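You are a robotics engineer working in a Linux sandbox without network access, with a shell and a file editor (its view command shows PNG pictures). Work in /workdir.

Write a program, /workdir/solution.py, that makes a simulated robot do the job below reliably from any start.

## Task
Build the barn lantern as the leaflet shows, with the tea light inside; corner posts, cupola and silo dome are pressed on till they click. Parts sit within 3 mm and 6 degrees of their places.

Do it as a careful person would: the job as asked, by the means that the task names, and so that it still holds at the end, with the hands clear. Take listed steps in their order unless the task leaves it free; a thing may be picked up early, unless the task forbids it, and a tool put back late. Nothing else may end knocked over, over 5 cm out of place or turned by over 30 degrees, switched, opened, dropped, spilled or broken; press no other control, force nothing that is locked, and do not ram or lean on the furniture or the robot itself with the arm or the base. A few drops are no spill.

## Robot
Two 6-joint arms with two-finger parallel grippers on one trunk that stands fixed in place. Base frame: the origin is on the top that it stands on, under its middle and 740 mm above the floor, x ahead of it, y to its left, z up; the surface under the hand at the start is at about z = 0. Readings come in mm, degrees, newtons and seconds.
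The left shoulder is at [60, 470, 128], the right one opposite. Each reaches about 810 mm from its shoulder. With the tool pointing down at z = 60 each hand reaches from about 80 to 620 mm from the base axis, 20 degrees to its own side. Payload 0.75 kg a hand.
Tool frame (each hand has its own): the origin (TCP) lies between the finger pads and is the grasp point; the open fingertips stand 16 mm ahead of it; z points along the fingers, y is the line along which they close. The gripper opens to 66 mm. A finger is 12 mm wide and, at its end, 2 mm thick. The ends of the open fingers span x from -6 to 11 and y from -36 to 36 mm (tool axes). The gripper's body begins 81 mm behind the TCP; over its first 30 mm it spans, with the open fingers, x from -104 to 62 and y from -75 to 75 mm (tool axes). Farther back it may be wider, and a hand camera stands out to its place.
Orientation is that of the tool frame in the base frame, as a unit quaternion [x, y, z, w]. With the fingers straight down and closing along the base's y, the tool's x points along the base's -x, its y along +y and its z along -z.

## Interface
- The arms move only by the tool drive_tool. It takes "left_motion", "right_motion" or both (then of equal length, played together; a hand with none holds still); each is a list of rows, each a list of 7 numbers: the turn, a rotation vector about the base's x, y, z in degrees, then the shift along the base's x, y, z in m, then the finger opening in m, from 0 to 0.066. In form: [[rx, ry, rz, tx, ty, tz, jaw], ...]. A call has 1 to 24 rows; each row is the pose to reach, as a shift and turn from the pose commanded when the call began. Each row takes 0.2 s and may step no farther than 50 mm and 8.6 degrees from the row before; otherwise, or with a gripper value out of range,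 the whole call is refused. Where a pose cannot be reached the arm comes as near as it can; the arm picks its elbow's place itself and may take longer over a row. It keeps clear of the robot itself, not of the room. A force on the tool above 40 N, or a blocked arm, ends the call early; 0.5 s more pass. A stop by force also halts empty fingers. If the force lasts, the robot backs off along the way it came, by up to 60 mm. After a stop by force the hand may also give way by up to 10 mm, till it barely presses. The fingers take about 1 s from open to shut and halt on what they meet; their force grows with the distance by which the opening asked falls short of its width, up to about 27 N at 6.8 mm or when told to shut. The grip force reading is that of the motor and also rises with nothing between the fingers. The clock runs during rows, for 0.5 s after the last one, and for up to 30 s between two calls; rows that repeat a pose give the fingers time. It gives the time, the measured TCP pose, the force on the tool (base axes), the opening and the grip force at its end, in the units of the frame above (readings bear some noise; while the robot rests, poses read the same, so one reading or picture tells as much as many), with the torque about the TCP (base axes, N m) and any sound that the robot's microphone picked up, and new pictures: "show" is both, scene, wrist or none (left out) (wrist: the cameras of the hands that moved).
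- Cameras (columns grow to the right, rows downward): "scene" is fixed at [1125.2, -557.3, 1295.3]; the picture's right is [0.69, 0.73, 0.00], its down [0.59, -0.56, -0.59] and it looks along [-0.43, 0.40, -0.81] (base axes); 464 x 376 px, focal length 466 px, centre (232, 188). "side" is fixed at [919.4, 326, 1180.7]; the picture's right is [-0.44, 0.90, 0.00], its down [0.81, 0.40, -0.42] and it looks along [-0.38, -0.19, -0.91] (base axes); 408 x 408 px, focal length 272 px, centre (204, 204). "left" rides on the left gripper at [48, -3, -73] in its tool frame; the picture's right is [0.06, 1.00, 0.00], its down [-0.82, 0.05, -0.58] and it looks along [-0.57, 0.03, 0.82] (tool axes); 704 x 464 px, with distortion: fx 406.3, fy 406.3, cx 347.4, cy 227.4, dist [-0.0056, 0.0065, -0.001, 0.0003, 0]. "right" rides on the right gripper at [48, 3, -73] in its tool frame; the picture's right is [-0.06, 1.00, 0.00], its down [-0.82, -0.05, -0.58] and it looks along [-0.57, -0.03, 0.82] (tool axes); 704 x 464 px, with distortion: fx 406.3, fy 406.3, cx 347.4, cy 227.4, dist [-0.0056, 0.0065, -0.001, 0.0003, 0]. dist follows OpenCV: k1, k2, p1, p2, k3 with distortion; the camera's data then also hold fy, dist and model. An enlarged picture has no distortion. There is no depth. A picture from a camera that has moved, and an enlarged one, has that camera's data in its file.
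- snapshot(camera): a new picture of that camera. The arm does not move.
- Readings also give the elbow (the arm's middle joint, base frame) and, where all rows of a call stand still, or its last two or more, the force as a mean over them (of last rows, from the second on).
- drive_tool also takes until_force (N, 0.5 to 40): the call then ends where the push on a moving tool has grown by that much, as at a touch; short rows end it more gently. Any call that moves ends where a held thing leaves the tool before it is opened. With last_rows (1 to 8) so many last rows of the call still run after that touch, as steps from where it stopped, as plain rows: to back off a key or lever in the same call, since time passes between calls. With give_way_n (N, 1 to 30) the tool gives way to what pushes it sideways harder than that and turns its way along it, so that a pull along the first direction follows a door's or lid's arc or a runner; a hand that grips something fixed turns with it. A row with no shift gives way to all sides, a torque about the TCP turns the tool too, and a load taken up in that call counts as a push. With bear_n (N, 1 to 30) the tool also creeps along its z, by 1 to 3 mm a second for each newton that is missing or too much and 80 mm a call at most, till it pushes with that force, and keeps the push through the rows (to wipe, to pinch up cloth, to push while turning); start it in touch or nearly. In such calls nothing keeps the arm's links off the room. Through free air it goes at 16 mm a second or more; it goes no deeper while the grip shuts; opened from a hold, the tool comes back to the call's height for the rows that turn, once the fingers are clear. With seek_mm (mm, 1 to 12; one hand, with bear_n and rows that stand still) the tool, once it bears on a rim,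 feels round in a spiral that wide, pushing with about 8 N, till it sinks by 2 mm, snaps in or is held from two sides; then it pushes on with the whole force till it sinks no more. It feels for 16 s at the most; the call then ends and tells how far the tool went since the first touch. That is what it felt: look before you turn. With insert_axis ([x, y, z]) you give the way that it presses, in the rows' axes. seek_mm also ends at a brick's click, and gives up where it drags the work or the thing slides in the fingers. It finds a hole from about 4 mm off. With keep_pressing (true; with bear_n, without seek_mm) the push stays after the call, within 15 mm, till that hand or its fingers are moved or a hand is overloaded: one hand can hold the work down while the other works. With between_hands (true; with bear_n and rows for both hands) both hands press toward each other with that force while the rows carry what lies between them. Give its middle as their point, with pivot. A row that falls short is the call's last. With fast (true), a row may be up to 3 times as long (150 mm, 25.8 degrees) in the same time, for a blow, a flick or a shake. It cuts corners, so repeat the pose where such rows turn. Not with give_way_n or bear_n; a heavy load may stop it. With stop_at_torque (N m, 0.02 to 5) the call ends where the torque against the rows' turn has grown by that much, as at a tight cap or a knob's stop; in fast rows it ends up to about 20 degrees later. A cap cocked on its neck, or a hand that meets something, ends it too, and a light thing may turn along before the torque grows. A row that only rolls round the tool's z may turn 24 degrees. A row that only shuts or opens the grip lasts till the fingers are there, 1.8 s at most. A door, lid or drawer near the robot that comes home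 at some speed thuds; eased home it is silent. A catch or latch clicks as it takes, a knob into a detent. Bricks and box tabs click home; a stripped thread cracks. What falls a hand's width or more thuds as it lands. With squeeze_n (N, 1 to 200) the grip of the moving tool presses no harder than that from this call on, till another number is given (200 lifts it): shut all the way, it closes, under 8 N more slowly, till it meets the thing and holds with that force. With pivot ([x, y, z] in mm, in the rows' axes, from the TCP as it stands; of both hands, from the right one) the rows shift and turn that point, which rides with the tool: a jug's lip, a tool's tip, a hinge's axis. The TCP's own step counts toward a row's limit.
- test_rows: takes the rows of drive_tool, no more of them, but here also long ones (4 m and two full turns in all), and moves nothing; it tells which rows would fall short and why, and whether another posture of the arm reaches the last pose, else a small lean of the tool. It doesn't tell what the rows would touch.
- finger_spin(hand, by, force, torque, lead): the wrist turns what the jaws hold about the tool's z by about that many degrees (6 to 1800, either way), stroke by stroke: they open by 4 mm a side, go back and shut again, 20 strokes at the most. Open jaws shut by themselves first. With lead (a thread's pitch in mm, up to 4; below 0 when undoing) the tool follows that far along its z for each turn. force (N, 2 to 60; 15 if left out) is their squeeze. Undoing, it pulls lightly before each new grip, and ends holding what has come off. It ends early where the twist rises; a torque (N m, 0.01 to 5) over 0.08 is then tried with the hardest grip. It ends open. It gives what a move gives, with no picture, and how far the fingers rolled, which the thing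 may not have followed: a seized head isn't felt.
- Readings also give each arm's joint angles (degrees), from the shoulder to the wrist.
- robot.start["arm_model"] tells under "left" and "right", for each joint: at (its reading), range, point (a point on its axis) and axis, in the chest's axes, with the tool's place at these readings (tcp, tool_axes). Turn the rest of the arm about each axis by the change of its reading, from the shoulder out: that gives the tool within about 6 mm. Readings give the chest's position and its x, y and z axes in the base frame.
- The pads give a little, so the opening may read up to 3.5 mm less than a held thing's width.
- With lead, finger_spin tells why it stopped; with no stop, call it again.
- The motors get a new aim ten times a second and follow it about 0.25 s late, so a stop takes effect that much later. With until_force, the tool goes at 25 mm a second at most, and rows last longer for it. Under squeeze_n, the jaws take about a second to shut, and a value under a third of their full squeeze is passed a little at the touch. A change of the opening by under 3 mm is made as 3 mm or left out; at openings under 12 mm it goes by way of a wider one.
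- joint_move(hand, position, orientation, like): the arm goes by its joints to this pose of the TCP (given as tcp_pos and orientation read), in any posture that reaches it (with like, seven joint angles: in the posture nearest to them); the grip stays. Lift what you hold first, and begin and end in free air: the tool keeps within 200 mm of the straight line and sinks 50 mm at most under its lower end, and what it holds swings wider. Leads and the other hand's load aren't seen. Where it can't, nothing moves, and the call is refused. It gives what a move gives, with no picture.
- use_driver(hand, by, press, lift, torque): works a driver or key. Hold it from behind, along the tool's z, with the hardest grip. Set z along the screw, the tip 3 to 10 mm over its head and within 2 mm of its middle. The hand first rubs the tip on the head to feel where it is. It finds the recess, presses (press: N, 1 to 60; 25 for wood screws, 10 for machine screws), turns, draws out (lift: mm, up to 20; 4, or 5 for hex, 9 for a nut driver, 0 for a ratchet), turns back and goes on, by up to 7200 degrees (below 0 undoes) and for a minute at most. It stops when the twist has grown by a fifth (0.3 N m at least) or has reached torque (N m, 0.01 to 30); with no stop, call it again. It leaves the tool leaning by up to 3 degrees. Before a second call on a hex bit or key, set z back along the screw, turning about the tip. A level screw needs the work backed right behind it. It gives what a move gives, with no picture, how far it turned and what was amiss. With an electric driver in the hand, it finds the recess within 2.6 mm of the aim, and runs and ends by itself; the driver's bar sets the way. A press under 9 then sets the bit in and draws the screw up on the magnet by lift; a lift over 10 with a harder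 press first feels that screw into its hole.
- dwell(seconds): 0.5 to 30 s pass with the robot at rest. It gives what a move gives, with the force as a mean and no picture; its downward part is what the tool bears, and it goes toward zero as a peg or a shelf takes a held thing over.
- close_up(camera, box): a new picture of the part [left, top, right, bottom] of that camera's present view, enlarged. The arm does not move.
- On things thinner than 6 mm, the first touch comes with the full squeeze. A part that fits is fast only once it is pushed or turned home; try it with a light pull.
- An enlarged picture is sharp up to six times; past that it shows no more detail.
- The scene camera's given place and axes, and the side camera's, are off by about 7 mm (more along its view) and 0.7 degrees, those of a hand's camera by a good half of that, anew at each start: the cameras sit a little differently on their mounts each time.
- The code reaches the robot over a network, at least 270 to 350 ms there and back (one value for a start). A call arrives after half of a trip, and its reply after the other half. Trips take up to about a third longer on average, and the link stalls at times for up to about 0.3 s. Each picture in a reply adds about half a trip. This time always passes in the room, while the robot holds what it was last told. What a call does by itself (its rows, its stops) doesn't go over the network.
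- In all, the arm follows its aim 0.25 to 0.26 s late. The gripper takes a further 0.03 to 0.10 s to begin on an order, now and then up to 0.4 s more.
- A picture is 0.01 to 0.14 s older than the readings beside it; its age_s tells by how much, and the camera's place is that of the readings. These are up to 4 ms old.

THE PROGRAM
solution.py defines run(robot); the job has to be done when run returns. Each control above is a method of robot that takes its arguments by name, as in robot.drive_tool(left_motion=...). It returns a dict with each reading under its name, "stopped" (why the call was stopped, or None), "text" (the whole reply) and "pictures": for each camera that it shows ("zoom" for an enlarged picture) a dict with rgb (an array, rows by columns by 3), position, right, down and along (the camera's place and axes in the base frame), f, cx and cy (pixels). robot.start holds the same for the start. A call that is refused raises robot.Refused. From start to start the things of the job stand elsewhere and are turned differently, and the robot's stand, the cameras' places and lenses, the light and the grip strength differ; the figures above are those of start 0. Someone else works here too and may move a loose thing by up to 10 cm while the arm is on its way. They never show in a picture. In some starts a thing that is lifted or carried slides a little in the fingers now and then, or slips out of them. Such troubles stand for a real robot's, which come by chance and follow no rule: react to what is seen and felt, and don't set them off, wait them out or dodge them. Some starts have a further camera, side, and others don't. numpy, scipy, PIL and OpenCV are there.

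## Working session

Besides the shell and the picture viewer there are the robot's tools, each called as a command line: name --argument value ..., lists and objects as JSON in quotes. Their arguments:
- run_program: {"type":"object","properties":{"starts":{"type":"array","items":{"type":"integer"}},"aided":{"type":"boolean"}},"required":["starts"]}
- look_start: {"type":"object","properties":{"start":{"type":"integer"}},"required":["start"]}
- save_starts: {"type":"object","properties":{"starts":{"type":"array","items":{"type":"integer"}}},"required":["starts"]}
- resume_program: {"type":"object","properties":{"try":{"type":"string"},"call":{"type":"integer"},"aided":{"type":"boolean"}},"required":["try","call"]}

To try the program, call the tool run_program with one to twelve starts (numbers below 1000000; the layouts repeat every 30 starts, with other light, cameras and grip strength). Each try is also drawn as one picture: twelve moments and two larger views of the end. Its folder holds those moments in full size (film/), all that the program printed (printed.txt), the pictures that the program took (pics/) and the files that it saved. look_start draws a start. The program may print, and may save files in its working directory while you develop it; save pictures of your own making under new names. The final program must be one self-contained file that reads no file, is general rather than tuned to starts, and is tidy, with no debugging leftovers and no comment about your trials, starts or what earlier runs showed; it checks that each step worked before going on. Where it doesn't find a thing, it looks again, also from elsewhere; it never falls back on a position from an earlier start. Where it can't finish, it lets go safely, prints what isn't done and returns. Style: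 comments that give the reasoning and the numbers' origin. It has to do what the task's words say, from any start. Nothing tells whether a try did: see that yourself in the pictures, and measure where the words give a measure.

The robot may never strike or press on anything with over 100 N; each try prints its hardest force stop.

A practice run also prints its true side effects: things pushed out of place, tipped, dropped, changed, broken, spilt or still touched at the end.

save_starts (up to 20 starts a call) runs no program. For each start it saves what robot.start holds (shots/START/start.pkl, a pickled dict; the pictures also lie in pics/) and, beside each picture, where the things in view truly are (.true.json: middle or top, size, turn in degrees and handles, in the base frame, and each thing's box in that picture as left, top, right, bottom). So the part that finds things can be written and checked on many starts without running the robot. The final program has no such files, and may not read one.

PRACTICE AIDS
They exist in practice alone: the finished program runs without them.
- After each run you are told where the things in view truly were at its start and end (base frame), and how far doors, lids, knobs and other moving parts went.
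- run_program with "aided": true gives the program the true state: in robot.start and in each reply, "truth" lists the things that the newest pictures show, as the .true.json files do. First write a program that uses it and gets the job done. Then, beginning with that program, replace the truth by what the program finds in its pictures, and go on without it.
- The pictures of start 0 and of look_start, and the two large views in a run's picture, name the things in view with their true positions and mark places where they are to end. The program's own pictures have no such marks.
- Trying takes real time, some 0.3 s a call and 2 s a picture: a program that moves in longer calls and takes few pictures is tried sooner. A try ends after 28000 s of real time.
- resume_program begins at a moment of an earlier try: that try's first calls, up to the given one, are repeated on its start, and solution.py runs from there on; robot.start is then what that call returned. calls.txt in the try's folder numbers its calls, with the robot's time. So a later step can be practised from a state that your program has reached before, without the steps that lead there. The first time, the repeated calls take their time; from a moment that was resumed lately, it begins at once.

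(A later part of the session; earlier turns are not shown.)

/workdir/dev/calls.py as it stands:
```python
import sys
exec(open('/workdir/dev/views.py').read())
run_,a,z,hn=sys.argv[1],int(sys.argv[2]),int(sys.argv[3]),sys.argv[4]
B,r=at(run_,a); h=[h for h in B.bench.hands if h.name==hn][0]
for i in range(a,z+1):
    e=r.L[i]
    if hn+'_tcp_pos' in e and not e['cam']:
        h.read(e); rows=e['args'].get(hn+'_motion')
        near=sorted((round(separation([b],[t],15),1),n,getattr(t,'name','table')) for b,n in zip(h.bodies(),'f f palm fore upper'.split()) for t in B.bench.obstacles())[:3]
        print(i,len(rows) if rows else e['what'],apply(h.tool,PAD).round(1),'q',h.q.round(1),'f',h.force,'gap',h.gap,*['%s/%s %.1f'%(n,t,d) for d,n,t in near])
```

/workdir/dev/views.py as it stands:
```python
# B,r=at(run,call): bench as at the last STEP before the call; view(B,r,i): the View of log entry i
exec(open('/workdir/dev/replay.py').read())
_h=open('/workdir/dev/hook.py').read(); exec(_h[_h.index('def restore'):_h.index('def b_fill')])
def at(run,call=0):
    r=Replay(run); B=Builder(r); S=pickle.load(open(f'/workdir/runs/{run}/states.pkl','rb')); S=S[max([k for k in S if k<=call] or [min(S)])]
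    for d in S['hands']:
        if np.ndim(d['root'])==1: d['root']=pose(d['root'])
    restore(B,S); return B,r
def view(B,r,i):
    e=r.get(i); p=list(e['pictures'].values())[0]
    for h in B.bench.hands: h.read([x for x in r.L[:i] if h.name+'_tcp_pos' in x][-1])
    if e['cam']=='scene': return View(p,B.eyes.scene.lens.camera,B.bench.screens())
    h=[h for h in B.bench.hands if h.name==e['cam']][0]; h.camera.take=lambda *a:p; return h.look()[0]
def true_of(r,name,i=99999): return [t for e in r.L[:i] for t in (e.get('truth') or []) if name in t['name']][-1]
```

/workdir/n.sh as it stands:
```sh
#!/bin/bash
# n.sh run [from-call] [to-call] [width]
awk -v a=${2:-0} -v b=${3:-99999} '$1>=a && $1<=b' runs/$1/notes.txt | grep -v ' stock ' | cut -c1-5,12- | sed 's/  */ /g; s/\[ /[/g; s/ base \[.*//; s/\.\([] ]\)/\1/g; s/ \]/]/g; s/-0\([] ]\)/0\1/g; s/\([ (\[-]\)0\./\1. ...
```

run_program --starts '[38,48,49,60,61,62,63,65,66,67,70,72]' --aided true

```text
start 38: the program ran to its end; ended at 2155 s after 1216 calls; force stops 0; side effects: none; picture: runs/026_start38/film.png
truly, at the start (base frame, mm): barn yard base middle [436.0, 150.0, 7.0], turned -2.0 degrees; led tea light middle [571.0, -38.0, 27.0], turned -28.0 degrees; barn side wall middle [533.0, -65.0, 40.0], turned 93.0 degrees; barn side wall middle [472.0, 358.0, 40.0], turned 100.0 degrees; barn door wall middle [499.0, -194.0, 60.0], turned 93.0 degrees; barn rear wall middle [411.0, 476.0, 60.0], turned 100.0 degrees; barn roof middle [421.0, -91.0, 43.0], turned 93.0 degrees; fish weather vane middle [282.0, 331.0, 15.0], turned -16.0 degrees; barn silo middle [352.0, 486.0, 58.0], turned 48.0 degrees; picket fence middle [399.0, 340.0, 28.0], turned 100.0 degrees; barn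 corner post middle [611.0, -222.0, 45.0], turned 93.0 degrees; barn corner post middle [513.0, 527.0, 45.0], turned 100.0 degrees; barn corner post middle [608.0, -167.0, 45.0], turned 93.0 degrees; barn corner post middle [523.0, 473.0, 45.0], turned 100.0 degrees; barn cupola middle [286.0, 286.0, 14.0], turned 152.0 degrees; silo dome middle [576.0, 299.0, 17.0], turned -25.0 degrees
truly, at the end (base frame, mm): barn yard base middle [375.0, 99.0, 7.0], turned 87.0 degrees; led tea light middle [373.0, 72.0, 24.0], turned 46.0 degrees; barn side wall middle [371.0, 29.0, 47.0], turned -3.0 degrees; barn side wall middle [376.0, 112.0, 47.0], turned 177.0 degrees; barn door wall middle [419.0, 68.0, 67.0], turned 87.0 degrees; barn rear wall middle [327.0, 73.0, 67.0], turned 87.0 degrees; barn roof middle [372.0, 71.0, 107.0], turned 87.0 degrees; fish weather vane middle [373.0, 72.0, 173.0], turned 87.0 degrees; barn silo middle [357.0, 162.0, 55.0], turned -38.0 degrees; picket fence middle [426.0, 157.0, 25.0], turned -93.0 degrees; barn corner post middle [325.0, 32.0, 42.0], turned 176.0 degrees; barn corner post middle [330.0, 115.0, 42.0], turned -4.0 degrees; barn corner post middle [417.0, 26.0, 42.0], turned 176.0 degrees; barn corner post middle [421.0, 110.0, 42.0], turned 86.0 degrees; barn cupola middle [372.0, 71.0, 152.0], turned 32.0 degrees; silo dome middle [357.0, 162.0, 109.0], turned -90.0 degrees
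seats 15 setbacks 0
MB 323 cpu 247 wall 3339

start 48: the program ran to its end; ended at 2246 s after 1210 calls; force stops 0; side effects: none; picture: runs/026_start48/film.png
truly, at the start (base frame, mm): barn yard base middle [479.0, 117.0, 7.0], turned -71.0 degrees; led tea light middle [608.0, -96.0, 27.0], turned -147.0 degrees; barn side wall middle [500.0, -79.0, 40.0], turned 96.0 degrees; barn side wall middle [475.0, 341.0, 40.0], turned 92.0 degrees; barn door wall middle [474.0, -209.0, 60.0], turned 96.0 degrees; barn rear wall middle [430.0, 466.0, 60.0], turned 92.0 degrees; barn roof middle [390.0, -111.0, 43.0], turned 96.0 degrees; fish weather vane middle [252.0, 458.0, 15.0], turned 155.0 degrees; barn silo middle [509.0, 405.0, 58.0], turned 3.0 degrees; picket fence middle [400.0, 333.0, 28.0], turned 92.0 degrees; barn corner post middle [587.0, -230.0, 45.0], turned 96.0 degrees; barn corner post middle [538.0, 504.0, 45.0], turned 92.0 degrees; barn corner post middle [581.0, -175.0, 45.0], turned 96.0 degrees; barn corner post middle [541.0, 449.0, 45.0], turned 92.0 degrees; barn cupola middle [270.0, 333.0, 14.0], turned -6.0 degrees; silo dome middle [591.0, 286.0, 18.0], turned 123.0 degrees
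truly, at the end (base frame, mm): barn yard base middle [349.0, 87.0, 7.0], turned 94.0 degrees; led tea light middle [351.0, 60.0, 24.0], turned -130.0 degrees; barn side wall middle [355.0, 18.0, 47.0], turned 4.0 degrees; barn side wall middle [348.0, 101.0, 47.0], turned -175.0 degrees; barn door wall middle [397.0, 62.0, 67.0], turned -86.0 degrees; barn rear wall middle [305.0, 55.0, 67.0], turned 94.0 degrees; barn roof middle [352.0, 59.0, 107.0], turned 94.0 degrees; fish weather vane middle [352.0, 59.0, 173.0], turned 94.0 degrees; barn silo middle [322.0, 147.0, 55.0], turned 43.0 degrees; picket fence middle [392.0, 152.0, 25.0], turned -86.0 degrees; barn corner post middle [308.0, 14.0, 42.0], turned -175.0 degrees; barn corner post middle [393.0, 105.0, 42.0], turned -85.0 degrees; barn corner post middle [400.0, 21.0, 42.0], turned -175.0 degrees; barn corner post middle [302.0, 98.0, 42.0], turned 94.0 degrees; barn cupola middle [352.0, 59.0, 152.0], turned 5.0 degrees; silo dome middle [322.0, 147.0, 109.0], turned 50.0 degrees
seats 15 setbacks 1
MB 322 cpu 287 wall 3461

start 49: the program ran to its end; ended at 2772 s after 1333 calls; force stops 0; side effects: none; picture: runs/026_start49/film.png
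truly, at the start (base frame, mm): barn yard base middle [560.0, 88.0, 7.0], turned -13.0 degrees; led tea light middle [629.0, -149.0, 27.0], turned -90.0 degrees; barn side wall middle [564.0, -113.0, 40.0], turned 99.0 degrees; barn side wall middle [523.0, 279.0, 40.0], turned 96.0 degrees; barn door wall middle [545.0, -245.0, 60.0], turned 99.0 degrees; barn rear wall middle [469.0, 401.0, 60.0], turned 96.0 degrees; barn roof middle [451.0, -193.0, 43.0], turned 6.0 degrees; fish weather vane middle [356.0, 195.0, 23.0], turned -96.0 degrees; barn silo middle [409.0, 446.0, 58.0], turned 73.0 degrees; picket fence middle [449.0, 266.0, 28.0], turned 96.0 degrees; barn corner post middle [659.0, -259.0, 45.0], turned 99.0 degrees; barn corner post middle [574.0, 446.0, 45.0], turned 96.0 degrees; barn corner post middle [650.0, -205.0, 45.0], turned 99.0 degrees; barn corner post middle [580.0, 391.0, 45.0], turned 96.0 degrees; barn cupola middle [329.0, 246.0, 14.0], turned -118.0 degrees; silo dome middle [581.0, 312.0, 20.0], turned 76.0 degrees
truly, at the end (base frame, mm): barn yard base middle [444.0, 78.0, 7.0], turned 62.0 degrees; led tea light middle [430.0, 54.0, 24.0], turned 63.0 degrees; barn side wall middle [411.0, 17.0, 47.0], turned 152.0 degrees; barn side wall middle [451.0, 91.0, 47.0], turned 153.0 degrees; barn door wall middle [472.0, 32.0, 67.0], turned 62.0 degrees; barn rear wall middle [390.0, 75.0, 67.0], turned 62.0 degrees; barn roof middle [430.0, 54.0, 107.0], turned 62.0 degrees; fish weather vane middle [430.0, 55.0, 173.0], turned 62.0 degrees; barn silo middle [454.0, 143.0, 55.0], turned -46.0 degrees; picket fence middle [515.0, 111.0, 25.0], turned 62.0 degrees; barn corner post middle [410.0, 112.0, 42.0], turned 152.0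 degrees; barn corner post middle [491.0, 69.0, 42.0], turned -118.0 degrees; barn corner post middle [371.0, 38.0, 42.0], turned -118.0 degrees; barn cupola middle [430.0, 54.0, 152.0], turned 173.0 degrees; silo dome middle [454.0, 143.0, 109.0], turned 106.0 degrees; barn lantern parts board middle [480.0, 340.0, 10.0], turned 96.0 degrees
seats 15 setbacks 4
MB 314 cpu 664 wall 4361

start 60: the program ran to its end; ended at 2247 s after 1215 calls; force stops 0; side effects: none; picture: runs/026_start60/film.png
truly, at the start (base frame, mm): barn yard base middle [508.0, -4.0, 7.0], turned -146.0 degrees; led tea light middle [560.0, -378.0, 27.0], turned 130.0 degrees; barn side wall middle [524.0, -236.0, 40.0], turned 102.0 degrees; barn side wall middle [556.0, 210.0, 40.0], turned 85.0 degrees; barn door wall middle [511.0, -368.0, 60.0], turned 102.0 degrees; barn rear wall middle [527.0, 340.0, 60.0], turned 85.0 degrees; barn roof middle [408.0, -306.0, 43.0], turned 15.0 degrees; fish weather vane middle [267.0, 270.0, 15.0], turned 72.0 degrees; barn silo middle [482.0, 319.0, 58.0], turned -81.0 degrees; picket fence middle [481.0, 211.0, 28.0], turned 85.0 degrees; barn corner post middle [625.0, -378.0, 45.0], turned 102.0 degrees; barn corner post middle [639.0, 364.0, 45.0], turned 85.0 degrees; barn corner post middle [614.0, -324.0, 45.0], turned 102.0 degrees; barn corner post middle [634.0, 309.0, 45.0], turned 85.0 degrees; barn cupola middle [363.0, 322.0, 14.0], turned 133.0 degrees; silo dome middle [651.0, 208.0, 20.0], turned -89.0 degrees
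truly, at the end (base frame, mm): barn yard base middle [390.0, 33.0, 7.0], turned 79.0 degrees; led tea light middle [384.0, 5.0, 24.0], turned -56.0 degrees; barn side wall middle [376.0, -36.0, 47.0], turned 169.0 degrees; barn side wall middle [393.0, 47.0, 47.0], turned 169.0 degrees; barn door wall middle [430.0, -4.0, 67.0], turned -101.0 degrees; barn rear wall middle [339.0, 14.0, 67.0], turned 79.0 degrees; barn roof middle [383.0, 5.0, 107.0], turned 79.0 degrees; fish weather vane middle [383.0, 6.0, 173.0], turned 79.0 degrees; barn silo middle [380.0, 99.0, 55.0], turned 106.0 degrees; picket fence middle [449.0, 84.0, 25.0], turned 79.0 degrees; barn corner post middle [331.0, -27.0, 42.0], turned -11.0 degrees; barn corner post middle [438.0, 38.0, 42.0], turned -12.0 degrees; barn corner post middle [421.0, -45.0, 42.0], turned 78.0 degrees; barn corner post middle [348.0, 56.0, 42.0], turned -12.0 degrees; barn cupola middle [383.0, 5.0, 152.0], turned 109.0 degrees; silo dome middle [380.0, 99.0, 109.0], turned 111.0 degrees
seats 15 setbacks 0
MB 310 cpu 268 wall 3467

start 61: the program ran to its end; ended at 2237 s after 1279 calls; force stops 0; side effects: none; picture: runs/026_start61/film.png
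truly, at the start (base frame, mm): barn yard base middle [533.0, -11.0, 7.0], turned 94.0 degrees; led tea light middle [685.0, -313.0, 23.0], turned -44.0 degrees; barn side wall middle [561.0, -219.0, 40.0], turned 91.0 degrees; barn side wall middle [548.0, 195.0, 40.0], turned 93.0 degrees; barn door wall middle [523.0, -346.0, 60.0], turned 91.0 degrees; barn rear wall middle [501.0, 319.0, 60.0], turned 93.0 degrees; barn roof middle [448.0, -241.0, 43.0], turned 91.0 degrees; fish weather vane middle [368.0, 97.0, 15.0], turned 151.0 degrees; barn silo middle [446.0, 293.0, 58.0], turned -18.0 degrees; picket fence middle [473.0, 186.0, 28.0], turned 93.0 degrees; barn corner post middle [634.0, -377.0, 45.0], turned 91.0 degrees; barn corner post middle [609.0, 358.0, 45.0], turned 93.0 degrees; barn corner post middle [633.0, -322.0, 45.0], turned 91.0 degrees; barn corner post middle [612.0, 303.0, 45.0], turned 93.0 degrees; barn cupola middle [344.0, 289.0, 14.0], turned -73.0 degrees; silo dome middle [667.0, 149.0, 18.0], turned -118.0 degrees
truly, at the end (base frame, mm): barn yard base middle [405.0, -34.0, 7.0], turned 96.0 degrees; led tea light middle [408.0, -62.0, 24.0], turned 95.0 degrees; barn side wall middle [412.0, -104.0, 47.0], turned 6.0 degrees; barn side wall middle [404.0, -20.0, 47.0], turned -174.0 degrees; barn door wall middle [453.0, -58.0, 67.0], turned -84.0 degrees; barn rear wall middle [361.0, -67.0, 67.0], turned -84.0 degrees; barn roof middle [409.0, -62.0, 107.0], turned 96.0 degrees; fish weather vane middle [409.0, -61.0, 173.0], turned 96.0 degrees; barn silo middle [376.0, 25.0, 55.0], turned 34.0 degrees; picket fence middle [446.0, 32.0, 25.0], turned 96.0 degrees; barn corner post middle [366.0, -109.0, 42.0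], turned 97.0 degrees; barn corner post middle [449.0, -16.0, 42.0], turned 6.0 degrees; barn corner post middle [458.0, -99.0, 42.0], turned -174.0 degrees; barn cupola middle [409.0, -62.0, 152.0], turned 53.0 degrees; silo dome middle [376.0, 25.0, 109.0], turned 120.0 degrees; barn lantern parts board middle [525.0, -284.0, 10.0], turned 91.0 degrees
seats 15 setbacks 0
MB 323 cpu 259 wall 3418

start 62: the program ran to its end; ended at 2202 s after 1201 calls; force stops 0; side effects: none; picture: runs/026_start62/film.png
truly, at the start (base frame, mm): barn yard base middle [467.0, 89.0, 7.0], turned -103.0 degrees; led tea light middle [541.0, -277.0, 27.0], turned -129.0 degrees; barn side wall middle [517.0, -151.0, 40.0], turned 90.0 degrees; barn side wall middle [558.0, 292.0, 40.0], turned 83.0 degrees; barn door wall middle [477.0, -278.0, 60.0], turned 90.0 degrees; barn rear wall middle [533.0, 423.0, 60.0], turned 83.0 degrees; barn roof middle [406.0, -135.0, 43.0], turned -31.0 degrees; fish weather vane middle [413.0, 272.0, 23.0], turned 158.0 degrees; barn silo middle [586.0, 447.0, 58.0], turned 169.0 degrees; picket fence middle [483.0, 296.0, 28.0], turned 83.0 degrees; barn corner post middle [587.0, -311.0, 45.0], turned 90.0 degrees; barn corner post middle [646.0, 443.0, 45.0], turned 83.0 degrees; barn corner post middle [587.0, -256.0, 45.0], turned 90.0 degrees; barn corner post middle [640.0, 388.0, 45.0], turned 83.0 degrees; barn cupola middle [364.0, 324.0, 14.0], turned 173.0 degrees; silo dome middle [659.0, 319.0, 20.0], turned -125.0 degrees
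truly, at the end (base frame, mm): barn yard base middle [408.0, 66.0, 7.0], turned 76.0 degrees; led tea light middle [401.0, 39.0, 24.0], turned -58.0 degrees; barn side wall middle [392.0, -1.0, 47.0], turned -14.0 degrees; barn side wall middle [412.0, 80.0, 47.0], turned 166.0 degrees; barn door wall middle [446.0, 28.0, 67.0], turned -104.0 degrees; barn rear wall middle [357.0, 50.0, 67.0], turned -104.0 degrees; barn roof middle [402.0, 39.0, 107.0], turned 76.0 degrees; fish weather vane middle [402.0, 39.0, 173.0], turned 76.0 degrees; barn silo middle [402.0, 132.0, 55.0], turned -144.0 degrees; picket fence middle [470.0, 115.0, 25.0], turned 76.0 degrees; barn corner post middle [347.0, 10.0, 42.0], turned -104.0 degrees; barn corner post middle [456.0, 69.0, 42.0], turned -15.0 degrees; barn corner post middle [436.0, -13.0, 42.0], turned 76.0 degrees; barn corner post middle [367.0, 91.0, 42.0], turned -104.0 degrees; barn cupola middle [402.0, 39.0, 152.0], turned 45.0 degrees; silo dome middle [402.0, 132.0, 109.0], turned 126.0 degrees
seats 15 setbacks 0
MB 357 cpu 258 wall 3367

start 63: the program ran to its end; ended at 2267 s after 1316 calls; force stops 0; side effects: none; picture: runs/026_start63/film.png
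truly, at the start (base frame, mm): barn yard base middle [534.0, 102.0, 7.0], turned -157.0 degrees; led tea light middle [613.0, -121.0, 27.0], turned 135.0 degrees; barn side wall middle [525.0, -128.0, 40.0], turned 99.0 degrees; barn side wall middle [483.0, 282.0, 40.0], turned 96.0 degrees; barn door wall middle [504.0, -260.0, 60.0], turned 99.0 degrees; barn rear wall middle [431.0, 404.0, 60.0], turned 96.0 degrees; barn roof middle [416.0, -165.0, 43.0], turned 99.0 degrees; fish weather vane middle [265.0, 309.0, 15.0], turned -5.0 degrees; barn silo middle [362.0, 414.0, 58.0], turned 71.0 degrees; picket fence middle [409.0, 269.0, 28.0], turned 96.0 degrees; barn corner post middle [618.0, -276.0, 45.0], turned 99.0 degrees; barn corner post middle [537.0, 448.0, 45.0], turned 96.0 degrees; barn corner post middle [610.0, -222.0, 45.0], turned 99.0 degrees; barn corner post middle [542.0, 393.0, 45.0], turned 96.0 degrees; barn cupola middle [320.0, 181.0, 14.0], turned -130.0 degrees; silo dome middle [532.0, 271.0, 20.0], turned -116.0 degrees
truly, at the end (base frame, mm): barn yard base middle [379.0, 27.0, 7.0], turned 100.0 degrees; led tea light middle [384.0, -1.0, 24.0], turned -143.0 degrees; barn side wall middle [392.0, -41.0, 47.0], turned 10.0 degrees; barn side wall middle [377.0, 41.0, 47.0], turned 10.0 degrees; barn door wall middle [429.0, 8.0, 67.0], turned -80.0 degrees; barn rear wall middle [339.0, -8.0, 67.0], turned 100.0 degrees; barn roof middle [384.0, 0.0, 107.0], turned -80.0 degrees; fish weather vane middle [384.0, 1.0, 173.0], turned 100.0 degrees; barn silo middle [347.0, 84.0, 55.0], turned 82.0 degrees; picket fence middle [416.0, 96.0, 25.0], turned -81.0 degrees; barn corner post middle [346.0, -50.0, 42.0], turned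 -171.0 degrees; barn corner post middle [422.0, 49.0, 42.0], turned 10.0 degrees; barn corner post middle [437.0, -34.0, 42.0], turned 100.0 degrees; barn corner post middle [332.0, 33.0, 42.0], turned 9.0 degrees; barn cupola middle [384.0, 0.0, 152.0], turned 170.0 degrees; silo dome middle [347.0, 84.0, 109.0], turned 86.0 degrees
seats 15 setbacks 0
MB 327 cpu 275 wall 3524

start 65: the program ran to its end; ended at 2184 s after 1203 calls; force stops 0; side effects: none; picture: runs/026_start65/film.png
truly, at the start (base frame, mm): barn yard base middle [454.0, 66.0, 7.0], turned -25.0 degrees; led tea light middle [556.0, -177.0, 27.0], turned 88.0 degrees; barn side wall middle [507.0, -169.0, 40.0], turned 102.0 degrees; barn side wall middle [511.0, 274.0, 40.0], turned 88.0 degrees; barn door wall middle [495.0, -301.0, 60.0], turned 102.0 degrees; barn rear wall middle [474.0, 402.0, 60.0], turned 88.0 degrees; barn roof middle [383.0, -176.0, 43.0], turned 118.0 degrees; fish weather vane middle [317.0, 254.0, 15.0], turned -88.0 degrees; barn silo middle [404.0, 463.0, 58.0], turned 22.0 degrees; picket fence middle [436.0, 271.0, 28.0], turned 88.0 degrees; barn corner post middle [610.0, -310.0, 45.0], turned 102.0 degrees; barn corner post middle [585.0, 432.0, 45.0], turned 88.0 degrees; barn corner post middle [598.0, -256.0, 45.0], turned 102.0 degrees; barn corner post middle [583.0, 377.0, 45.0], turned 88.0 degrees; barn cupola middle [293.0, 363.0, 14.0], turned -34.0 degrees; silo dome middle [623.0, 226.0, 19.0], turned 132.0 degrees
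truly, at the end (base frame, mm): barn yard base middle [373.0, 54.0, 7.0], turned 80.0 degrees; led tea light middle [369.0, 27.0, 24.0], turned 160.0 degrees; barn side wall middle [361.0, -14.0, 47.0], turned 170.0 degrees; barn side wall middle [376.0, 68.0, 47.0], turned 170.0 degrees; barn door wall middle [414.0, 19.0, 67.0], turned 80.0 degrees; barn rear wall middle [323.0, 34.0, 67.0], turned 80.0 degrees; barn roof middle [368.0, 27.0, 107.0], turned 80.0 degrees; fish weather vane middle [368.0, 27.0, 173.0], turned 79.0 degrees; barn silo middle [362.0, 119.0, 55.0], turned -149.0 degrees; picket fence middle [432.0, 107.0, 25.0], turned -100.0 degrees; barn corner post middle [407.0, -22.0, 42.0], turned 80.0 degrees; barn corner post middle [331.0, 76.0, 42.0], turned -10.0 degrees; barn corner post middle [316.0, -7.0, 42.0], turned 80.0 degrees; barn corner post middle [421.0, 60.0, 42.0], turned -100.0 degrees; barn cupola middle [368.0, 27.0, 152.0], turned 95.0 degrees; silo dome middle [362.0, 119.0, 109.0], turned 103.0 degrees
seats 15 setbacks 0
MB 312 cpu 224 wall 3283

start 66: the program ran to its end; ended at 2576 s after 1339 calls; force stops 0; side effects: none; picture: runs/026_start66/film.png
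truly, at the start (base frame, mm): barn yard base middle [470.0, -111.0, 7.0], turned -169.0 degrees; led tea light middle [413.0, -416.0, 27.0], turned -69.0 degrees; barn side wall middle [411.0, -321.0, 40.0], turned 87.0 degrees; barn side wall middle [543.0, 93.0, 40.0], turned 75.0 degrees; barn door wall middle [365.0, -446.0, 60.0], turned 87.0 degrees; barn rear wall middle [537.0, 226.0, 60.0], turned 75.0 degrees; barn roof middle [313.0, -296.0, 43.0], turned -83.0 degrees; fish weather vane middle [336.0, 65.0, 4.0], turned 124.0 degrees; barn silo middle [448.0, 222.0, 58.0], turned -110.0 degrees; picket fence middle [470.0, 107.0, 28.0], turned 75.0 degrees; barn corner post middle [474.0, -484.0, 45.0], turned 87.0 degrees; barn corner post middle [652.0, 229.0, 45.0], turned 75.0 degrees; barn corner post middle [476.0, -429.0, 45.0], turned 87.0 degrees; barn corner post middle [638.0, 176.0, 45.0], turned 75.0 degrees; barn cupola middle [347.0, 171.0, 14.0], turned 20.0 degrees; silo dome middle [646.0, 20.0, 18.0], turned -123.0 degrees
truly, at the end (base frame, mm): barn yard base middle [371.0, -81.0, 7.0], turned -19.0 degrees; led tea light middle [345.0, -72.0, 24.0], turned 23.0 degrees; barn side wall middle [384.0, -86.0, 47.0], turned 71.0 degrees; barn side wall middle [305.0, -58.0, 47.0], turned 71.0 degrees; barn door wall middle [329.0, -115.0, 67.0], turned 161.0 degrees; barn rear wall middle [360.0, -28.0, 67.0], turned 161.0 degrees; barn roof middle [344.0, -72.0, 107.0], turned 161.0 degrees; fish weather vane middle [344.0, -72.0, 173.0], turned -19.0 degrees; barn silo middle [437.0, -81.0, 55.0], turned 104.0 degrees; picket fence middle [414.0, -146.0, 25.0], turned 160.0 degrees; barn corner post middle [290.0, -101.0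, 42.0], turned 71.0 degrees; barn corner post middle [320.0, -14.0, 42.0], turned -19.0 degrees; barn corner post middle [369.0, -129.0, 42.0], turned 161.0 degrees; barn corner post middle [399.0, -42.0, 42.0], turned -19.0 degrees; barn cupola middle [344.0, -72.0, 152.0], turned -55.0 degrees; silo dome middle [437.0, -81.0, 109.0], turned 153.0 degrees
seats 15 setbacks 3
MB 382 cpu 407 wall 4013

start 67: the program ran to its end; ended at 2409 s after 1315 calls; force stops 0; side effects: none; picture: runs/026_start67/film.png
truly, at the start (base frame, mm): barn yard base middle [500.0, 10.0, 7.0], turned -177.0 degrees; led tea light middle [612.0, -351.0, 27.0], turned 87.0 degrees; barn side wall middle [571.0, -207.0, 40.0], turned 105.0 degrees; barn side wall middle [516.0, 237.0, 40.0], turned 94.0 degrees; barn door wall middle [564.0, -340.0, 60.0], turned 105.0 degrees; barn rear wall middle [466.0, 360.0, 60.0], turned 94.0 degrees; barn roof middle [466.0, -255.0, 43.0], turned 105.0 degrees; fish weather vane middle [269.0, 316.0, 15.0], turned -12.0 degrees; barn silo middle [384.0, 320.0, 58.0], turned -5.0 degrees; picket fence middle [441.0, 226.0, 28.0], turned 94.0 degrees; barn corner post middle [679.0, -344.0, 45.0], turned 105.0 degrees; barn corner post middle [573.0, 401.0, 45.0], turned 94.0 degrees; barn corner post middle [665.0, -291.0, 45.0], turned 105.0 degrees; barn corner post middle [577.0, 347.0, 45.0], turned 94.0 degrees; barn cupola middle [345.0, 253.0, 22.0], turned -16.0 degrees; silo dome middle [628.0, 180.0, 18.0], turned 170.0 degrees
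truly, at the end (base frame, mm): barn yard base middle [419.0, -16.0, 7.0], turned 92.0 degrees; led tea light middle [421.0, -44.0, 24.0], turned -4.0 degrees; barn side wall middle [422.0, -85.0, 47.0], turned 2.0 degrees; barn side wall middle [419.0, -2.0, 47.0], turned 2.0 degrees; barn door wall middle [467.0, -43.0, 67.0], turned -88.0 degrees; barn rear wall middle [375.0, -46.0, 67.0], turned -88.0 degrees; barn roof middle [421.0, -44.0, 107.0], turned 92.0 degrees; fish weather vane middle [421.0, -44.0, 173.0], turned 92.0 degrees; barn silo middle [396.0, 45.0, 55.0], turned 70.0 degrees; picket fence middle [466.0, 47.0, 25.0], turned 92.0 degrees; barn corner post middle [468.0, -84.0, 42.0], turned -179.0 degrees; barn corner post middle [465.0, 0.0, 42.0], turned -88.0 degrees; barn corner post middle [376.0, -88.0, 42.0], turned -88.0 degrees; barn corner post middle [373.0, -4.0, 42.0], turned -178.0 degrees; barn cupola middle [421.0, -44.0, 152.0], turned 119.0 degrees; silo dome middle [396.0, 45.0, 109.0], turned 143.0 degrees
seats 15 setbacks 1
MB 321 cpu 313 wall 3719

start 70: the program ran to its end; ended at 2664 s after 1450 calls; force stops 0; side effects: none; picture: runs/026_start70/film.png
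truly, at the start (base frame, mm): barn yard base middle [568.0, 6.0, 7.0], turned -25.0 degrees; led tea light middle [438.0, -318.0, 27.0], turned -41.0 degrees; barn side wall middle [543.0, -175.0, 40.0], turned 83.0 degrees; barn side wall middle [584.0, 212.0, 40.0], turned 81.0 degrees; barn door wall middle [488.0, -297.0, 60.0], turned 83.0 degrees; barn rear wall middle [565.0, 344.0, 60.0], turned 81.0 degrees; barn roof middle [428.0, -182.0, 43.0], turned 83.0 degrees; fish weather vane middle [310.0, 309.0, 15.0], turned -35.0 degrees; barn silo middle [510.0, 395.0, 58.0], turned 107.0 degrees; picket fence middle [510.0, 220.0, 28.0], turned 81.0 degrees; barn corner post middle [594.0, -342.0, 45.0], turned 83.0 degrees; barn corner post middle [679.0, 359.0, 45.0], turned 81.0 degrees; barn corner post middle [600.0, -288.0, 45.0], turned 83.0 degrees; barn corner post middle [670.0, 305.0, 45.0], turned 81.0 degrees; barn cupola middle [369.0, 333.0, 14.0], turned -56.0 degrees; silo dome middle [672.0, 171.0, 20.0], turned -40.0 degrees
truly, at the end (base frame, mm): barn yard base middle [410.0, 16.0, 7.0], turned 82.0 degrees; led tea light middle [407.0, -12.0, 24.0], turned 174.0 degrees; barn side wall middle [400.0, -53.0, 47.0], turned -8.0 degrees; barn side wall middle [413.0, 29.0, 47.0], turned 172.0 degrees; barn door wall middle [452.0, -19.0, 67.0], turned -98.0 degrees; barn rear wall middle [361.0, -5.0, 67.0], turned 82.0 degrees; barn roof middle [407.0, -12.0, 107.0], turned -98.0 degrees; fish weather vane middle [408.0, -12.0, 173.0], turned 82.0 degrees; barn silo middle [397.0, 81.0, 55.0], turned 59.0 degrees; picket fence middle [467.0, 70.0, 25.0], turned 82.0 degrees; barn corner post middle [355.0, -46.0, 42.0], turned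 -98.0 degrees; barn corner post middle [367.0, 37.0, 42.0], turned -9.0 degrees; barn corner post middle [446.0, -60.0, 42.0], turned 81.0 degrees; barn corner post middle [458.0, 23.0, 42.0], turned -9.0 degrees; barn cupola middle [407.0, -12.0, 152.0], turned 100.0 degrees; silo dome middle [397.0, 81.0, 109.0], turned -93.0 degrees
seats 15 setbacks 1
MB 458 cpu 405 wall 4004

start 72: the program ran to its end; ended at 2000 s after 1121 calls; force stops 0; side effects: none; picture: runs/026_start72/film.png
truly, at the start (base frame, mm): barn yard base middle [484.0, 27.0, 7.0], turned 97.0 degrees; led tea light middle [635.0, -207.0, 27.0], turned 67.0 degrees; barn side wall middle [535.0, -165.0, 40.0], turned 92.0 degrees; barn side wall middle [504.0, 224.0, 40.0], turned 92.0 degrees; barn door wall middle [500.0, -294.0, 60.0], turned 92.0 degrees; barn rear wall middle [459.0, 350.0, 60.0], turned 92.0 degrees; barn roof middle [423.0, -189.0, 43.0], turned 92.0 degrees; barn silo middle [527.0, 376.0, 58.0], turned 92.0 degrees; picket fence middle [429.0, 216.0, 28.0], turned 92.0 degrees; barn corner post middle [611.0, -323.0, 45.0], turned 92.0 degrees; barn corner post middle [568.0, 386.0, 45.0], turned 92.0 degrees; barn corner post middle [609.0, -268.0, 45.0], turned 92.0 degrees; barn corner post middle [570.0, 331.0, 45.0], turned 92.0 degrees; barn cupola middle [332.0, 248.0, 22.0], turned -7.0 degrees; silo dome middle [621.0, 204.0, 18.0], turned -53.0 degrees; hand towel middle [400.0, -675.0, -75.0], its own corners [[524.0, -664.0, -186.0], [277.0, -661.0, -179.0], [286.0, -685.0, -186.0], [524.0, -681.0, -179.0]], 8% lying open
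truly, at the end (base frame, mm): barn yard base middle [390.0, 20.0, 7.0], turned 84.0 degrees; led tea light middle [387.0, -7.0, 24.0], turned 64.0 degrees; barn side wall middle [383.0, -49.0, 47.0], turned 174.0 degrees; barn side wall middle [391.0, 34.0, 47.0], turned 174.0 degrees; barn door wall middle [433.0, -13.0, 67.0], turned -96.0 degrees; barn rear wall middle [341.0, -3.0, 67.0], turned 84.0 degrees; barn roof middle [387.0, -8.0, 107.0], turned 84.0 degrees; fish weather vane middle [386.0, -8.0, 173.0], turned 84.0 degrees; barn silo middle [375.0, 84.0, 55.0], turned 103.0 degrees; picket fence middle [444.0, 77.0, 25.0], turned 84.0 degrees; barn corner post middle [337.0, -45.0, 42.0], turned 84.0 degrees; barn corner post middle [345.0, 39.0, 42.0], turned -6.0 degrees; barn corner post middle [428.0, -54.0, 42.0], turned 84.0 degrees; barn corner post middle [437.0, 30.0, 42.0], turned -6.0 degrees; barn cupola middle [387.0, -8.0, 152.0], turned 99.0 degrees; silo dome middle [375.0, 84.0, 109.0], turned -72.0 degrees
seats 15 setbacks 0
MB 313 cpu 293 wall 3300
```

```bash
cd /workdir; grep -E "PRINT|TRAY|STOP|SEEK|EXC|FAILED" runs/026_*/notes.txt | cut -c6-200; cat tmp/mix?.txt; pgrep -f sim.py
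```

```text
026_start38/notes.txt: 189  479.4 TRAY [-6.6 -1.5  0.  -0.   0.   0.4] err now - ag 0.87
026_start48/notes.txt: 128  322.0 PRINT Setback: the fingers have shut to 0 mm, which isn't the base.
026_start49/notes.txt: 145  396.7 PRINT Setback: no hand can take the tea light to its seat.
026_start49/notes.txt: 154  462.0 PRINT Setback: no hand can take the tea light to its seat.
026_start49/notes.txt: 163  528.6 PRINT Setback: no hand can take the tea light to its seat.
026_start49/notes.txt: 864 1956.5   gauge cupola FAILED ag 0.91 v4 t7 chg [-0.  0.  0.  0. -0.  0.] err [ 4.4 -0.7 -0.4] tilt 78/78 seat [-11.6  -0.8   2.8  -0.1   0.1  -0. ] base [0. 0. 0.]
026_start49/notes.txt: 878 1970.1   gauge cupola FAILED ag 0.93 v4 t7 chg [-0. -0.  0. -0. -0.  0.] err [ 4.3 -1.1  0.6] tilt 78/79 seat [ 0.1 -0.1  0.3 -0.1 -0.1  0. ] base [0. 0. 0.]
026_start49/notes.txt:1149 2452.8 STOP stopped in row 6 (left hand): the held thing left the tool; the commanded pose is now the measured one
026_start49/notes.txt:1150 2454.9 PRINT Setback: the dome has slipped out of the left hand.
026_start49/notes.txt:1154 2461.3 SEEK dome
026_start62/notes.txt: 100  269.1   gauge dome FAILED ag 0.16 v4 t7 chg [ 0.  0. -0.  0.  0.  0.] err [62.5 13.7 -0.7] tilt 2/0
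026_start62/notes.txt: 100  269.1 SEEK dome
026_start66/notes.txt: 936 1768.6 PRINT Setback: the vane is no longer where it was.
026_start66/notes.txt: 940 1781.1 SEEK vane
026_start66/notes.txt: 965 1831.0 PRINT Setback: no hand can take the vane to its seat.
026_start66/notes.txt: 975 1872.9 PRINT Setback: no hand can take the vane to its seat.
026_start67/notes.txt: 773 1445.7 STOP stopped in row 4 (right hand): the held thing left the tool; the commanded pose is now the measured one
026_start67/notes.txt: 774 1447.8 PRINT Setback: the roof has slipped out of the right hand.
026_start67/notes.txt: 778 1452.8 SEEK roof
026_start70/notes.txt: 110  248.4   gauge vane FAILED ag 0.67 v4 t7 chg [0. 0. 0. 0. 0. 0.] err [  52.1 -448.1    1. ] tilt 1/0
026_start70/notes.txt: 110  248.4 SEEK vane
026_start70/notes.txt: 155  360.8   gauge vane FAILED ag 0.53 v4 t7 chg [ 0.  0. -0.  0.  0.  0.] err [ 182.7 -613.4    5.1] tilt 3/0
026_start70/notes.txt:1020 1787.5   gauge vane FAILED ag 0.48 v4 t7 chg [-0.  0.  0.  0.  0.  0.] err [ 171.3 -617.4    8. ] tilt 3/0
026_start70/notes.txt:1020 1787.5 PRINT Setback: the vane is no longer where it was.
026_start70/notes.txt:1024 1800.7 SEEK vane
026_start70/notes.txt:1040 1835.2   gauge vane FAILED ag 0.41 v4 t7 chg [0. 0. 0. 0. 0. 0.] err [ 154.5 -669.3   -5.6] tilt 10/0
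026_start70/notes.txt:1075 1939.9   gauge vane FAILED ag 0.41 v4 t7 chg [ 0. -0. -0.  0.  0.  0.] err [ 173.6 -614.4    5.6] tilt 4/0
026_start70/notes.txt:1082 1986.3   gauge vane FAILED ag 0.29 v4 t7 chg [0. 0. 0. 0. 0. 0.] err [ 227.4 -487.3    4. ] tilt 8/0
026_start72/notes.txt: 999 1786.9   gauge dome FAILED ag 0.48 v4 t6 chg [-0.  0. -0.  0.  0.  0.] err [ -6.6   3.6 -10.6] tilt 178/19
100 [tea  rR->388,26,79] (cupo:l3.0/w28/2>2) 63s 229MB
101 [tea  l->393,-21,94] (cupo:l2.6/w28/3>3) 53s 229MB
102 [tea  ll->387,29,77] (cupo:l2.8/w28/15>2) 79s 233MB
103 [tea  l->374,32,83] (cupo:l2.6/w28/2>2) 178s 239MB
104 [tea  rR->384,9,81] (cupo:l2.6/w28/2>2) 727s 254MB
105 [tea  l->394,56,65] (cupo:l2.6/w28/3>3) 395s 268MB
106 [tea  R->350,-41,71] (vane:l1.2/w4/0>0) dare dare dare FAIL no hand can take the dome to its seat 202s 389MB
107 [tea  L->420,-20,93] (cupo:l2.6/w28/2>2) (vane:l2.5/w44/5>5) 136s 389MB
108 [tea  L->376,100,88] (cupo:l2.8/w28/15>2) 127s 389MB
109 [tea  r->360,15,82] 111s 389MB
110 [tea  LR->448,46,35] dare dare dare [post l->448,16,95] post:l6.5/w14/20>20 [side l->448,46,35] [roof l->448,26,110] (cupo:l2.6/w28/2>2) 438s 389MB
111 [tea  L->417,26,68] 55s 389MB
112 [tea  l->384,27,67] (cupo:l2.6/w28/2>2) 108s 389MB
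113 [tea  l->409,12,99] dare tea :r6.7/w38/25>25 (cupo:l3.0/w28/2>2) (vane:l1.2/w4/0>0) 166s 389MB
114 [tea  R->419,-17,-89] [side r->419,-57,76] (vane:l5.1/w4/0>0) vane:l5.1/w4/50>50 423s 389MB
115 [tea  l->397,81,79] (tea :r1.5/w38/5>5) side:l6.8/w4/45>45 210s 389MB
116 [tea  lL->402,53,83] (cupo:l3.0/w28/2>2) 104s 389MB
117 [tea  r->385,0,74] (cupo:l2.7/w28/2>2) 87s 389MB
118 [tea  L->379,97,79] 93s 389MB
119 [tea  l->440,18,17] [side l->420,58,77] 210s 389MB
200 [tea  rl->428,26,64] (cupo:l2.6/w28/2>2) (vane:l1.8/w4/10>10) 56s 217MB
201 [tea  l->453,-31,109] [post l->393,9,94] (cupo:l2.6/w28/2>2) 108s 217MB
202 [tea  ll->387,29,77] (cupo:l2.6/w28/2>2) 113s 228MB
203 [tea  l->374,32,83] (cupo:l2.7/w28/3>3) 319s 245MB
204 [tea  rR->404,9,81] (cupo:l3.2/w28/2>2) 812s 251MB
205 [tea  l->374,56,80] (cupo:l2.6/w28/2>2) 186s 268MB
206 [tea  R->350,-31,71] 151s 305MB
207 [tea  L->420,0,93] (cupo:l2.7/w28/2>2) 116s 305MB
208 [tea  L->376,100,88] 111s 318MB
209 [tea  r->360,25,82] (cupo:l3.0/w28/2>2) 105s 318MB
210 [tea  lR->408,56,80] (cupo:l3.2/w28/15>2) 103s 318MB
211 [tea  R->397,26,83] (cupo:l2.6/w28/2>2) 92s 318MB
212 [tea  L->364,-3,97] (cupo:l2.8/w28/2>2) (vane:l1.3/w44/5>5) 106s 318MB
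213 [tea  l->389,32,99] 105s 318MB
214 [tea  r->459,-37,-149] [side r->439,-67,91] (cupo:l3.2/w28/12>12) (vane:l4.5/w4/0>0) vane:l4.5/w4/50>50 351s 318MB
215 [tea  l->417,131,-26] dare [tea  l->417,101,64] tea :r7.0/w9/25>25 side:l6.5/w4/45>45 (cupo:l2.6/w28/2>2) 416s 318MB
216 [tea  lL->402,33,98] (cupo:l3.0/w28/2>2) 167s 318MB
217 [tea  r->385,-30,89] 95s 318MB
218 [tea  L->379,97,79] (cupo:l3.2/w28/15>15) 88s 318MB
219 [tea  l->440,18,17] (tea :r2.5/w38/20>20) [side l->420,58,77] 252s 318MB
```

```bash
cd /workdir && export OMP_NUM_THREADS=1; ./n.sh 026_start49 1128 1215 170; python3 dev/calls.py 026_start49 1144 1150 left; echo; ./n.sh 026_start67 752 810 170;  python3 dev/calls.py 026_start67 768 774 right; grep -h "picked dome\|picked roof" runs/02[3-6]*/notes.txt | awk '{printf "%s%s ", substr($4,1,1), $6}'
```

```text
1129 gauge silo ag .90 v4 t2 chg [-.2 .1 -.3 .1 0 -.1] err [4.5 -.2 -.5] tilt 0/0 seat [.2 .1 -1.4 -.2 -.3 0]
1129 DONE silo [.2 .1 -1.4 -.2 -.3 0]
1129 STEP dome 1
1141 gauge dome ag .85 v4 t6 chg [-.1 .2 -.1 -.5 .2 1.8] err [4.1 -.1 .2] tilt 1/0
1141 CARRY dome left cost .05 slant 0 from [585 312 20] to [458 143 109] 
1148 picked dome gap 42.20 off [-.5 .1 1.9]
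1149 STOP stopped in row 6 (left hand): the held thing left the tool; the commanded pose is now the measured one
1150 PRINT Setback: the dome has slipped out of the left hand.
1152 STEP dome 1
1154 SEEK dome
1166 locate dome .69 [589 311 19] err [4.8 -.6 -1.2] tilt 3/0
1173 gauge dome ag .80 v4 t6 chg [-.3 .4 2 1.8 -2.6 2.6] err [4.6 -.1 .8] tilt 0/0
1180 gauge dome ag .78 v4 t6 chg [0 .1 -.1 0 .2 -2.5] err [4.5 0 .7] tilt 0/0
1180 CARRY dome left cost .05 slant 0 from [589 312 21] to [458 143 109] 
1187 picked dome gap 43.00 off [.9 1.1 .7]
1198 gauge dome ag .94 v6 t2 chg [-3.1 -.2 -.1 .4 -2.6 .1] err [4.3 -.2 -.4] tilt 3/3 seat [3.8 -2 20.1 -1.6 -1.9 0]
1203 gauge dome ag .95 v4 t2 chg [0 0 .2 -.1 -.3 .1] err [4.4 -.8 -.8] tilt 1/0 seat [.6 .5 9.9 .2 -.2 0]
1213 sink (.9 -.3 9.6) (.2 .0 7.5) (.7 -.3 6.6) (.4 -.2 5.2) (.7 -.4 4.9) (.7 -.1 4.0) (.4 .1 2.9) f1
1146 7 [585.9 311.5  35.1] q [-17.2  44.6  55.6   0.   80.8  89.8] f [ 1.4 -0.4  3.7] gap 62.6 f/dome 9.8 f/dome 11.2 f/base 15.0
1147 6 [585.6 311.2  14.2] q [-17.2  45.6  57.7   0.   77.7  89.8] f [ 0.1 -0.5  3.1] gap 62.6 f/tray 2.7 f/tray 2.8 f/dome 8.3
1148 1 [585.  311.3  12.4] q [-17.2  45.6  58.2  -0.2  77.2  89.8] f [ 0.6 -1.   4.6] gap 42.2 f/dome -0.8 f/dome -0.8 f/tray 1.0
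1149 6 [586.9 311.5  35.4] q [-17.2  44.7  55.2   0.1  81.   89.8] f [-2.7  1.4 -1.1] gap 0.0 f/dome 0.2 f/dome 0.5 f/base 15.0
1150 6 [586.9 311.6  35.4] q [-17.2  44.7  55.2   0.1  81.   89.8] f [ 0.1 -0.1  0.3] gap 0.0 f/dome 0.2 f/dome 0.5 f/base 15.0

 752 gauge rear wall ag .92 v4 t2 chg [.5 .2 -.1 .2 .4 0] err [-2.4 2.1 -.8] tilt 0/0 seat [.1 .1 -.1 .2 -.2 -.1]
 752 DONE rear wall [.1 .1 -.1 .2 -.2 -.1]
 752 STEP roof 1
 762 gauge roof ag .94 v4 t2 chg [-.7 .4 .1 .1 .1 .1] err [-2.1 2.1 -.2] tilt 0/0
 762 CARRY roof right cost .16 slant 10 from [464 -253 43] to [417 -42 108] 
 771 picked roof gap 22.80 off [.8 -.5 -1.4]
 773 STOP stopped in row 4 (right hand): the held thing left the tool; the commanded pose is now the measured one
 774 PRINT Setback: the roof has slipped out of the right hand.
 776 STEP roof 1
 778 SEEK roof
 790 locate roof .87 [463 -255 43] err [-1.1 2.4 -.3] tilt 0/0
 797 gauge roof ag .94 v4 t2 chg [-.4 -.3 .2 .1 0 -.1] err [-1.5 2.1 -.1] tilt 0/0
 804 gauge roof ag .94 v4 t2 chg [.1 -.2 0 0 .1 .1] err [-1.3 1.8 -.2] tilt 0/0
 804 CARRY roof right cost .16 slant 10 from [463 -255 43] to [417 -42 108] 
768 6 [ 463.4 -252.2   59.3] q [27.3 31.7 74.3  1.4 83.1 13. ] f [3.3 0.7 3.1] gap 40.1 f/roof 5.5 f/roof 6.5 f/base 15.0
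769 1 [ 463.1 -252.7   58.2] q [27.3 32.  74.2  1.4 83.4 12.9] f [-11.5  -6.4  -0.5] gap 40.1 f/roof 4.5 f/roof 5.3 f/base 15.0
770 1 [ 463.8 -253.1   60.8] q [27.2 31.7 74.2  1.3 83.4 13. ] f [ 2.2  2.  -3.8] gap 40.1 f/roof 7.2 f/roof 7.6 f/base 15.0
771 1 [ 463.6 -253.6   60.8] q [27.2 31.7 74.2  1.4 83.5 13.1] f [ 0.2 -0.7 -0.7] gap 22.8 f/roof -1.1 f/roof -1.0 f/base 15.0
772 6 [ 462.6 -254.3   81.5] q [27.2 30.5 72.1  1.3 86.9 13.5] f [-0.7 -0.6 -6.7] gap 22.8 f/roof 6.6 f/roof 7.6 f/base 15.0
773 24 [ 464.  -245.3  113.5] q [28.3 29.4 67.6  1.  91.2  8. ] f [4.  2.3 1.5] gap 0.0 f/base 15.0 f/base 15.0 f/cupola 15.0
774 6 [ 464.  -245.3  113.5] q [28.3 29.4 67.6  1.  91.2  8. ] f [2.5 2.6 1.2] gap 0.0 f/base 15.0 f/base 15.0 f/cupola 15.0
r23.00 d43.70 r23.00 d42.80 r22.90 d43.90 r22.80 d42.20 r23.00 d44.00 r23.00 d42.00 r23.10 d42.20 r23.00 d43.50 r22.90 d42.20 r22.90 d43.30 r22.80 d43.80 r22.80 r22.80 d43.70 r23.00 d43.50 r22.80 d42.00 r22.80 d42.90 r23.00 d42.10 r22.80 d43.60 r22.90 d43.50 r22.90 d43.70 r22.90 d43.40 r22.90 d42.20 r23.00 d42.10 r23.00 d43.80 r23.00 r22.80 d42.90 r23.00 d43.90 r22.90 d42.20 d43.00 r23.00 d43.90 r22.90 d42.10 r22.80 d43.60 r22.80 d43.50 r22.80 d42.00 r23.00 d44.00 r22.80 r22.80 d42.00 r22.90 d43.50 r22.90 d42.00 
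```

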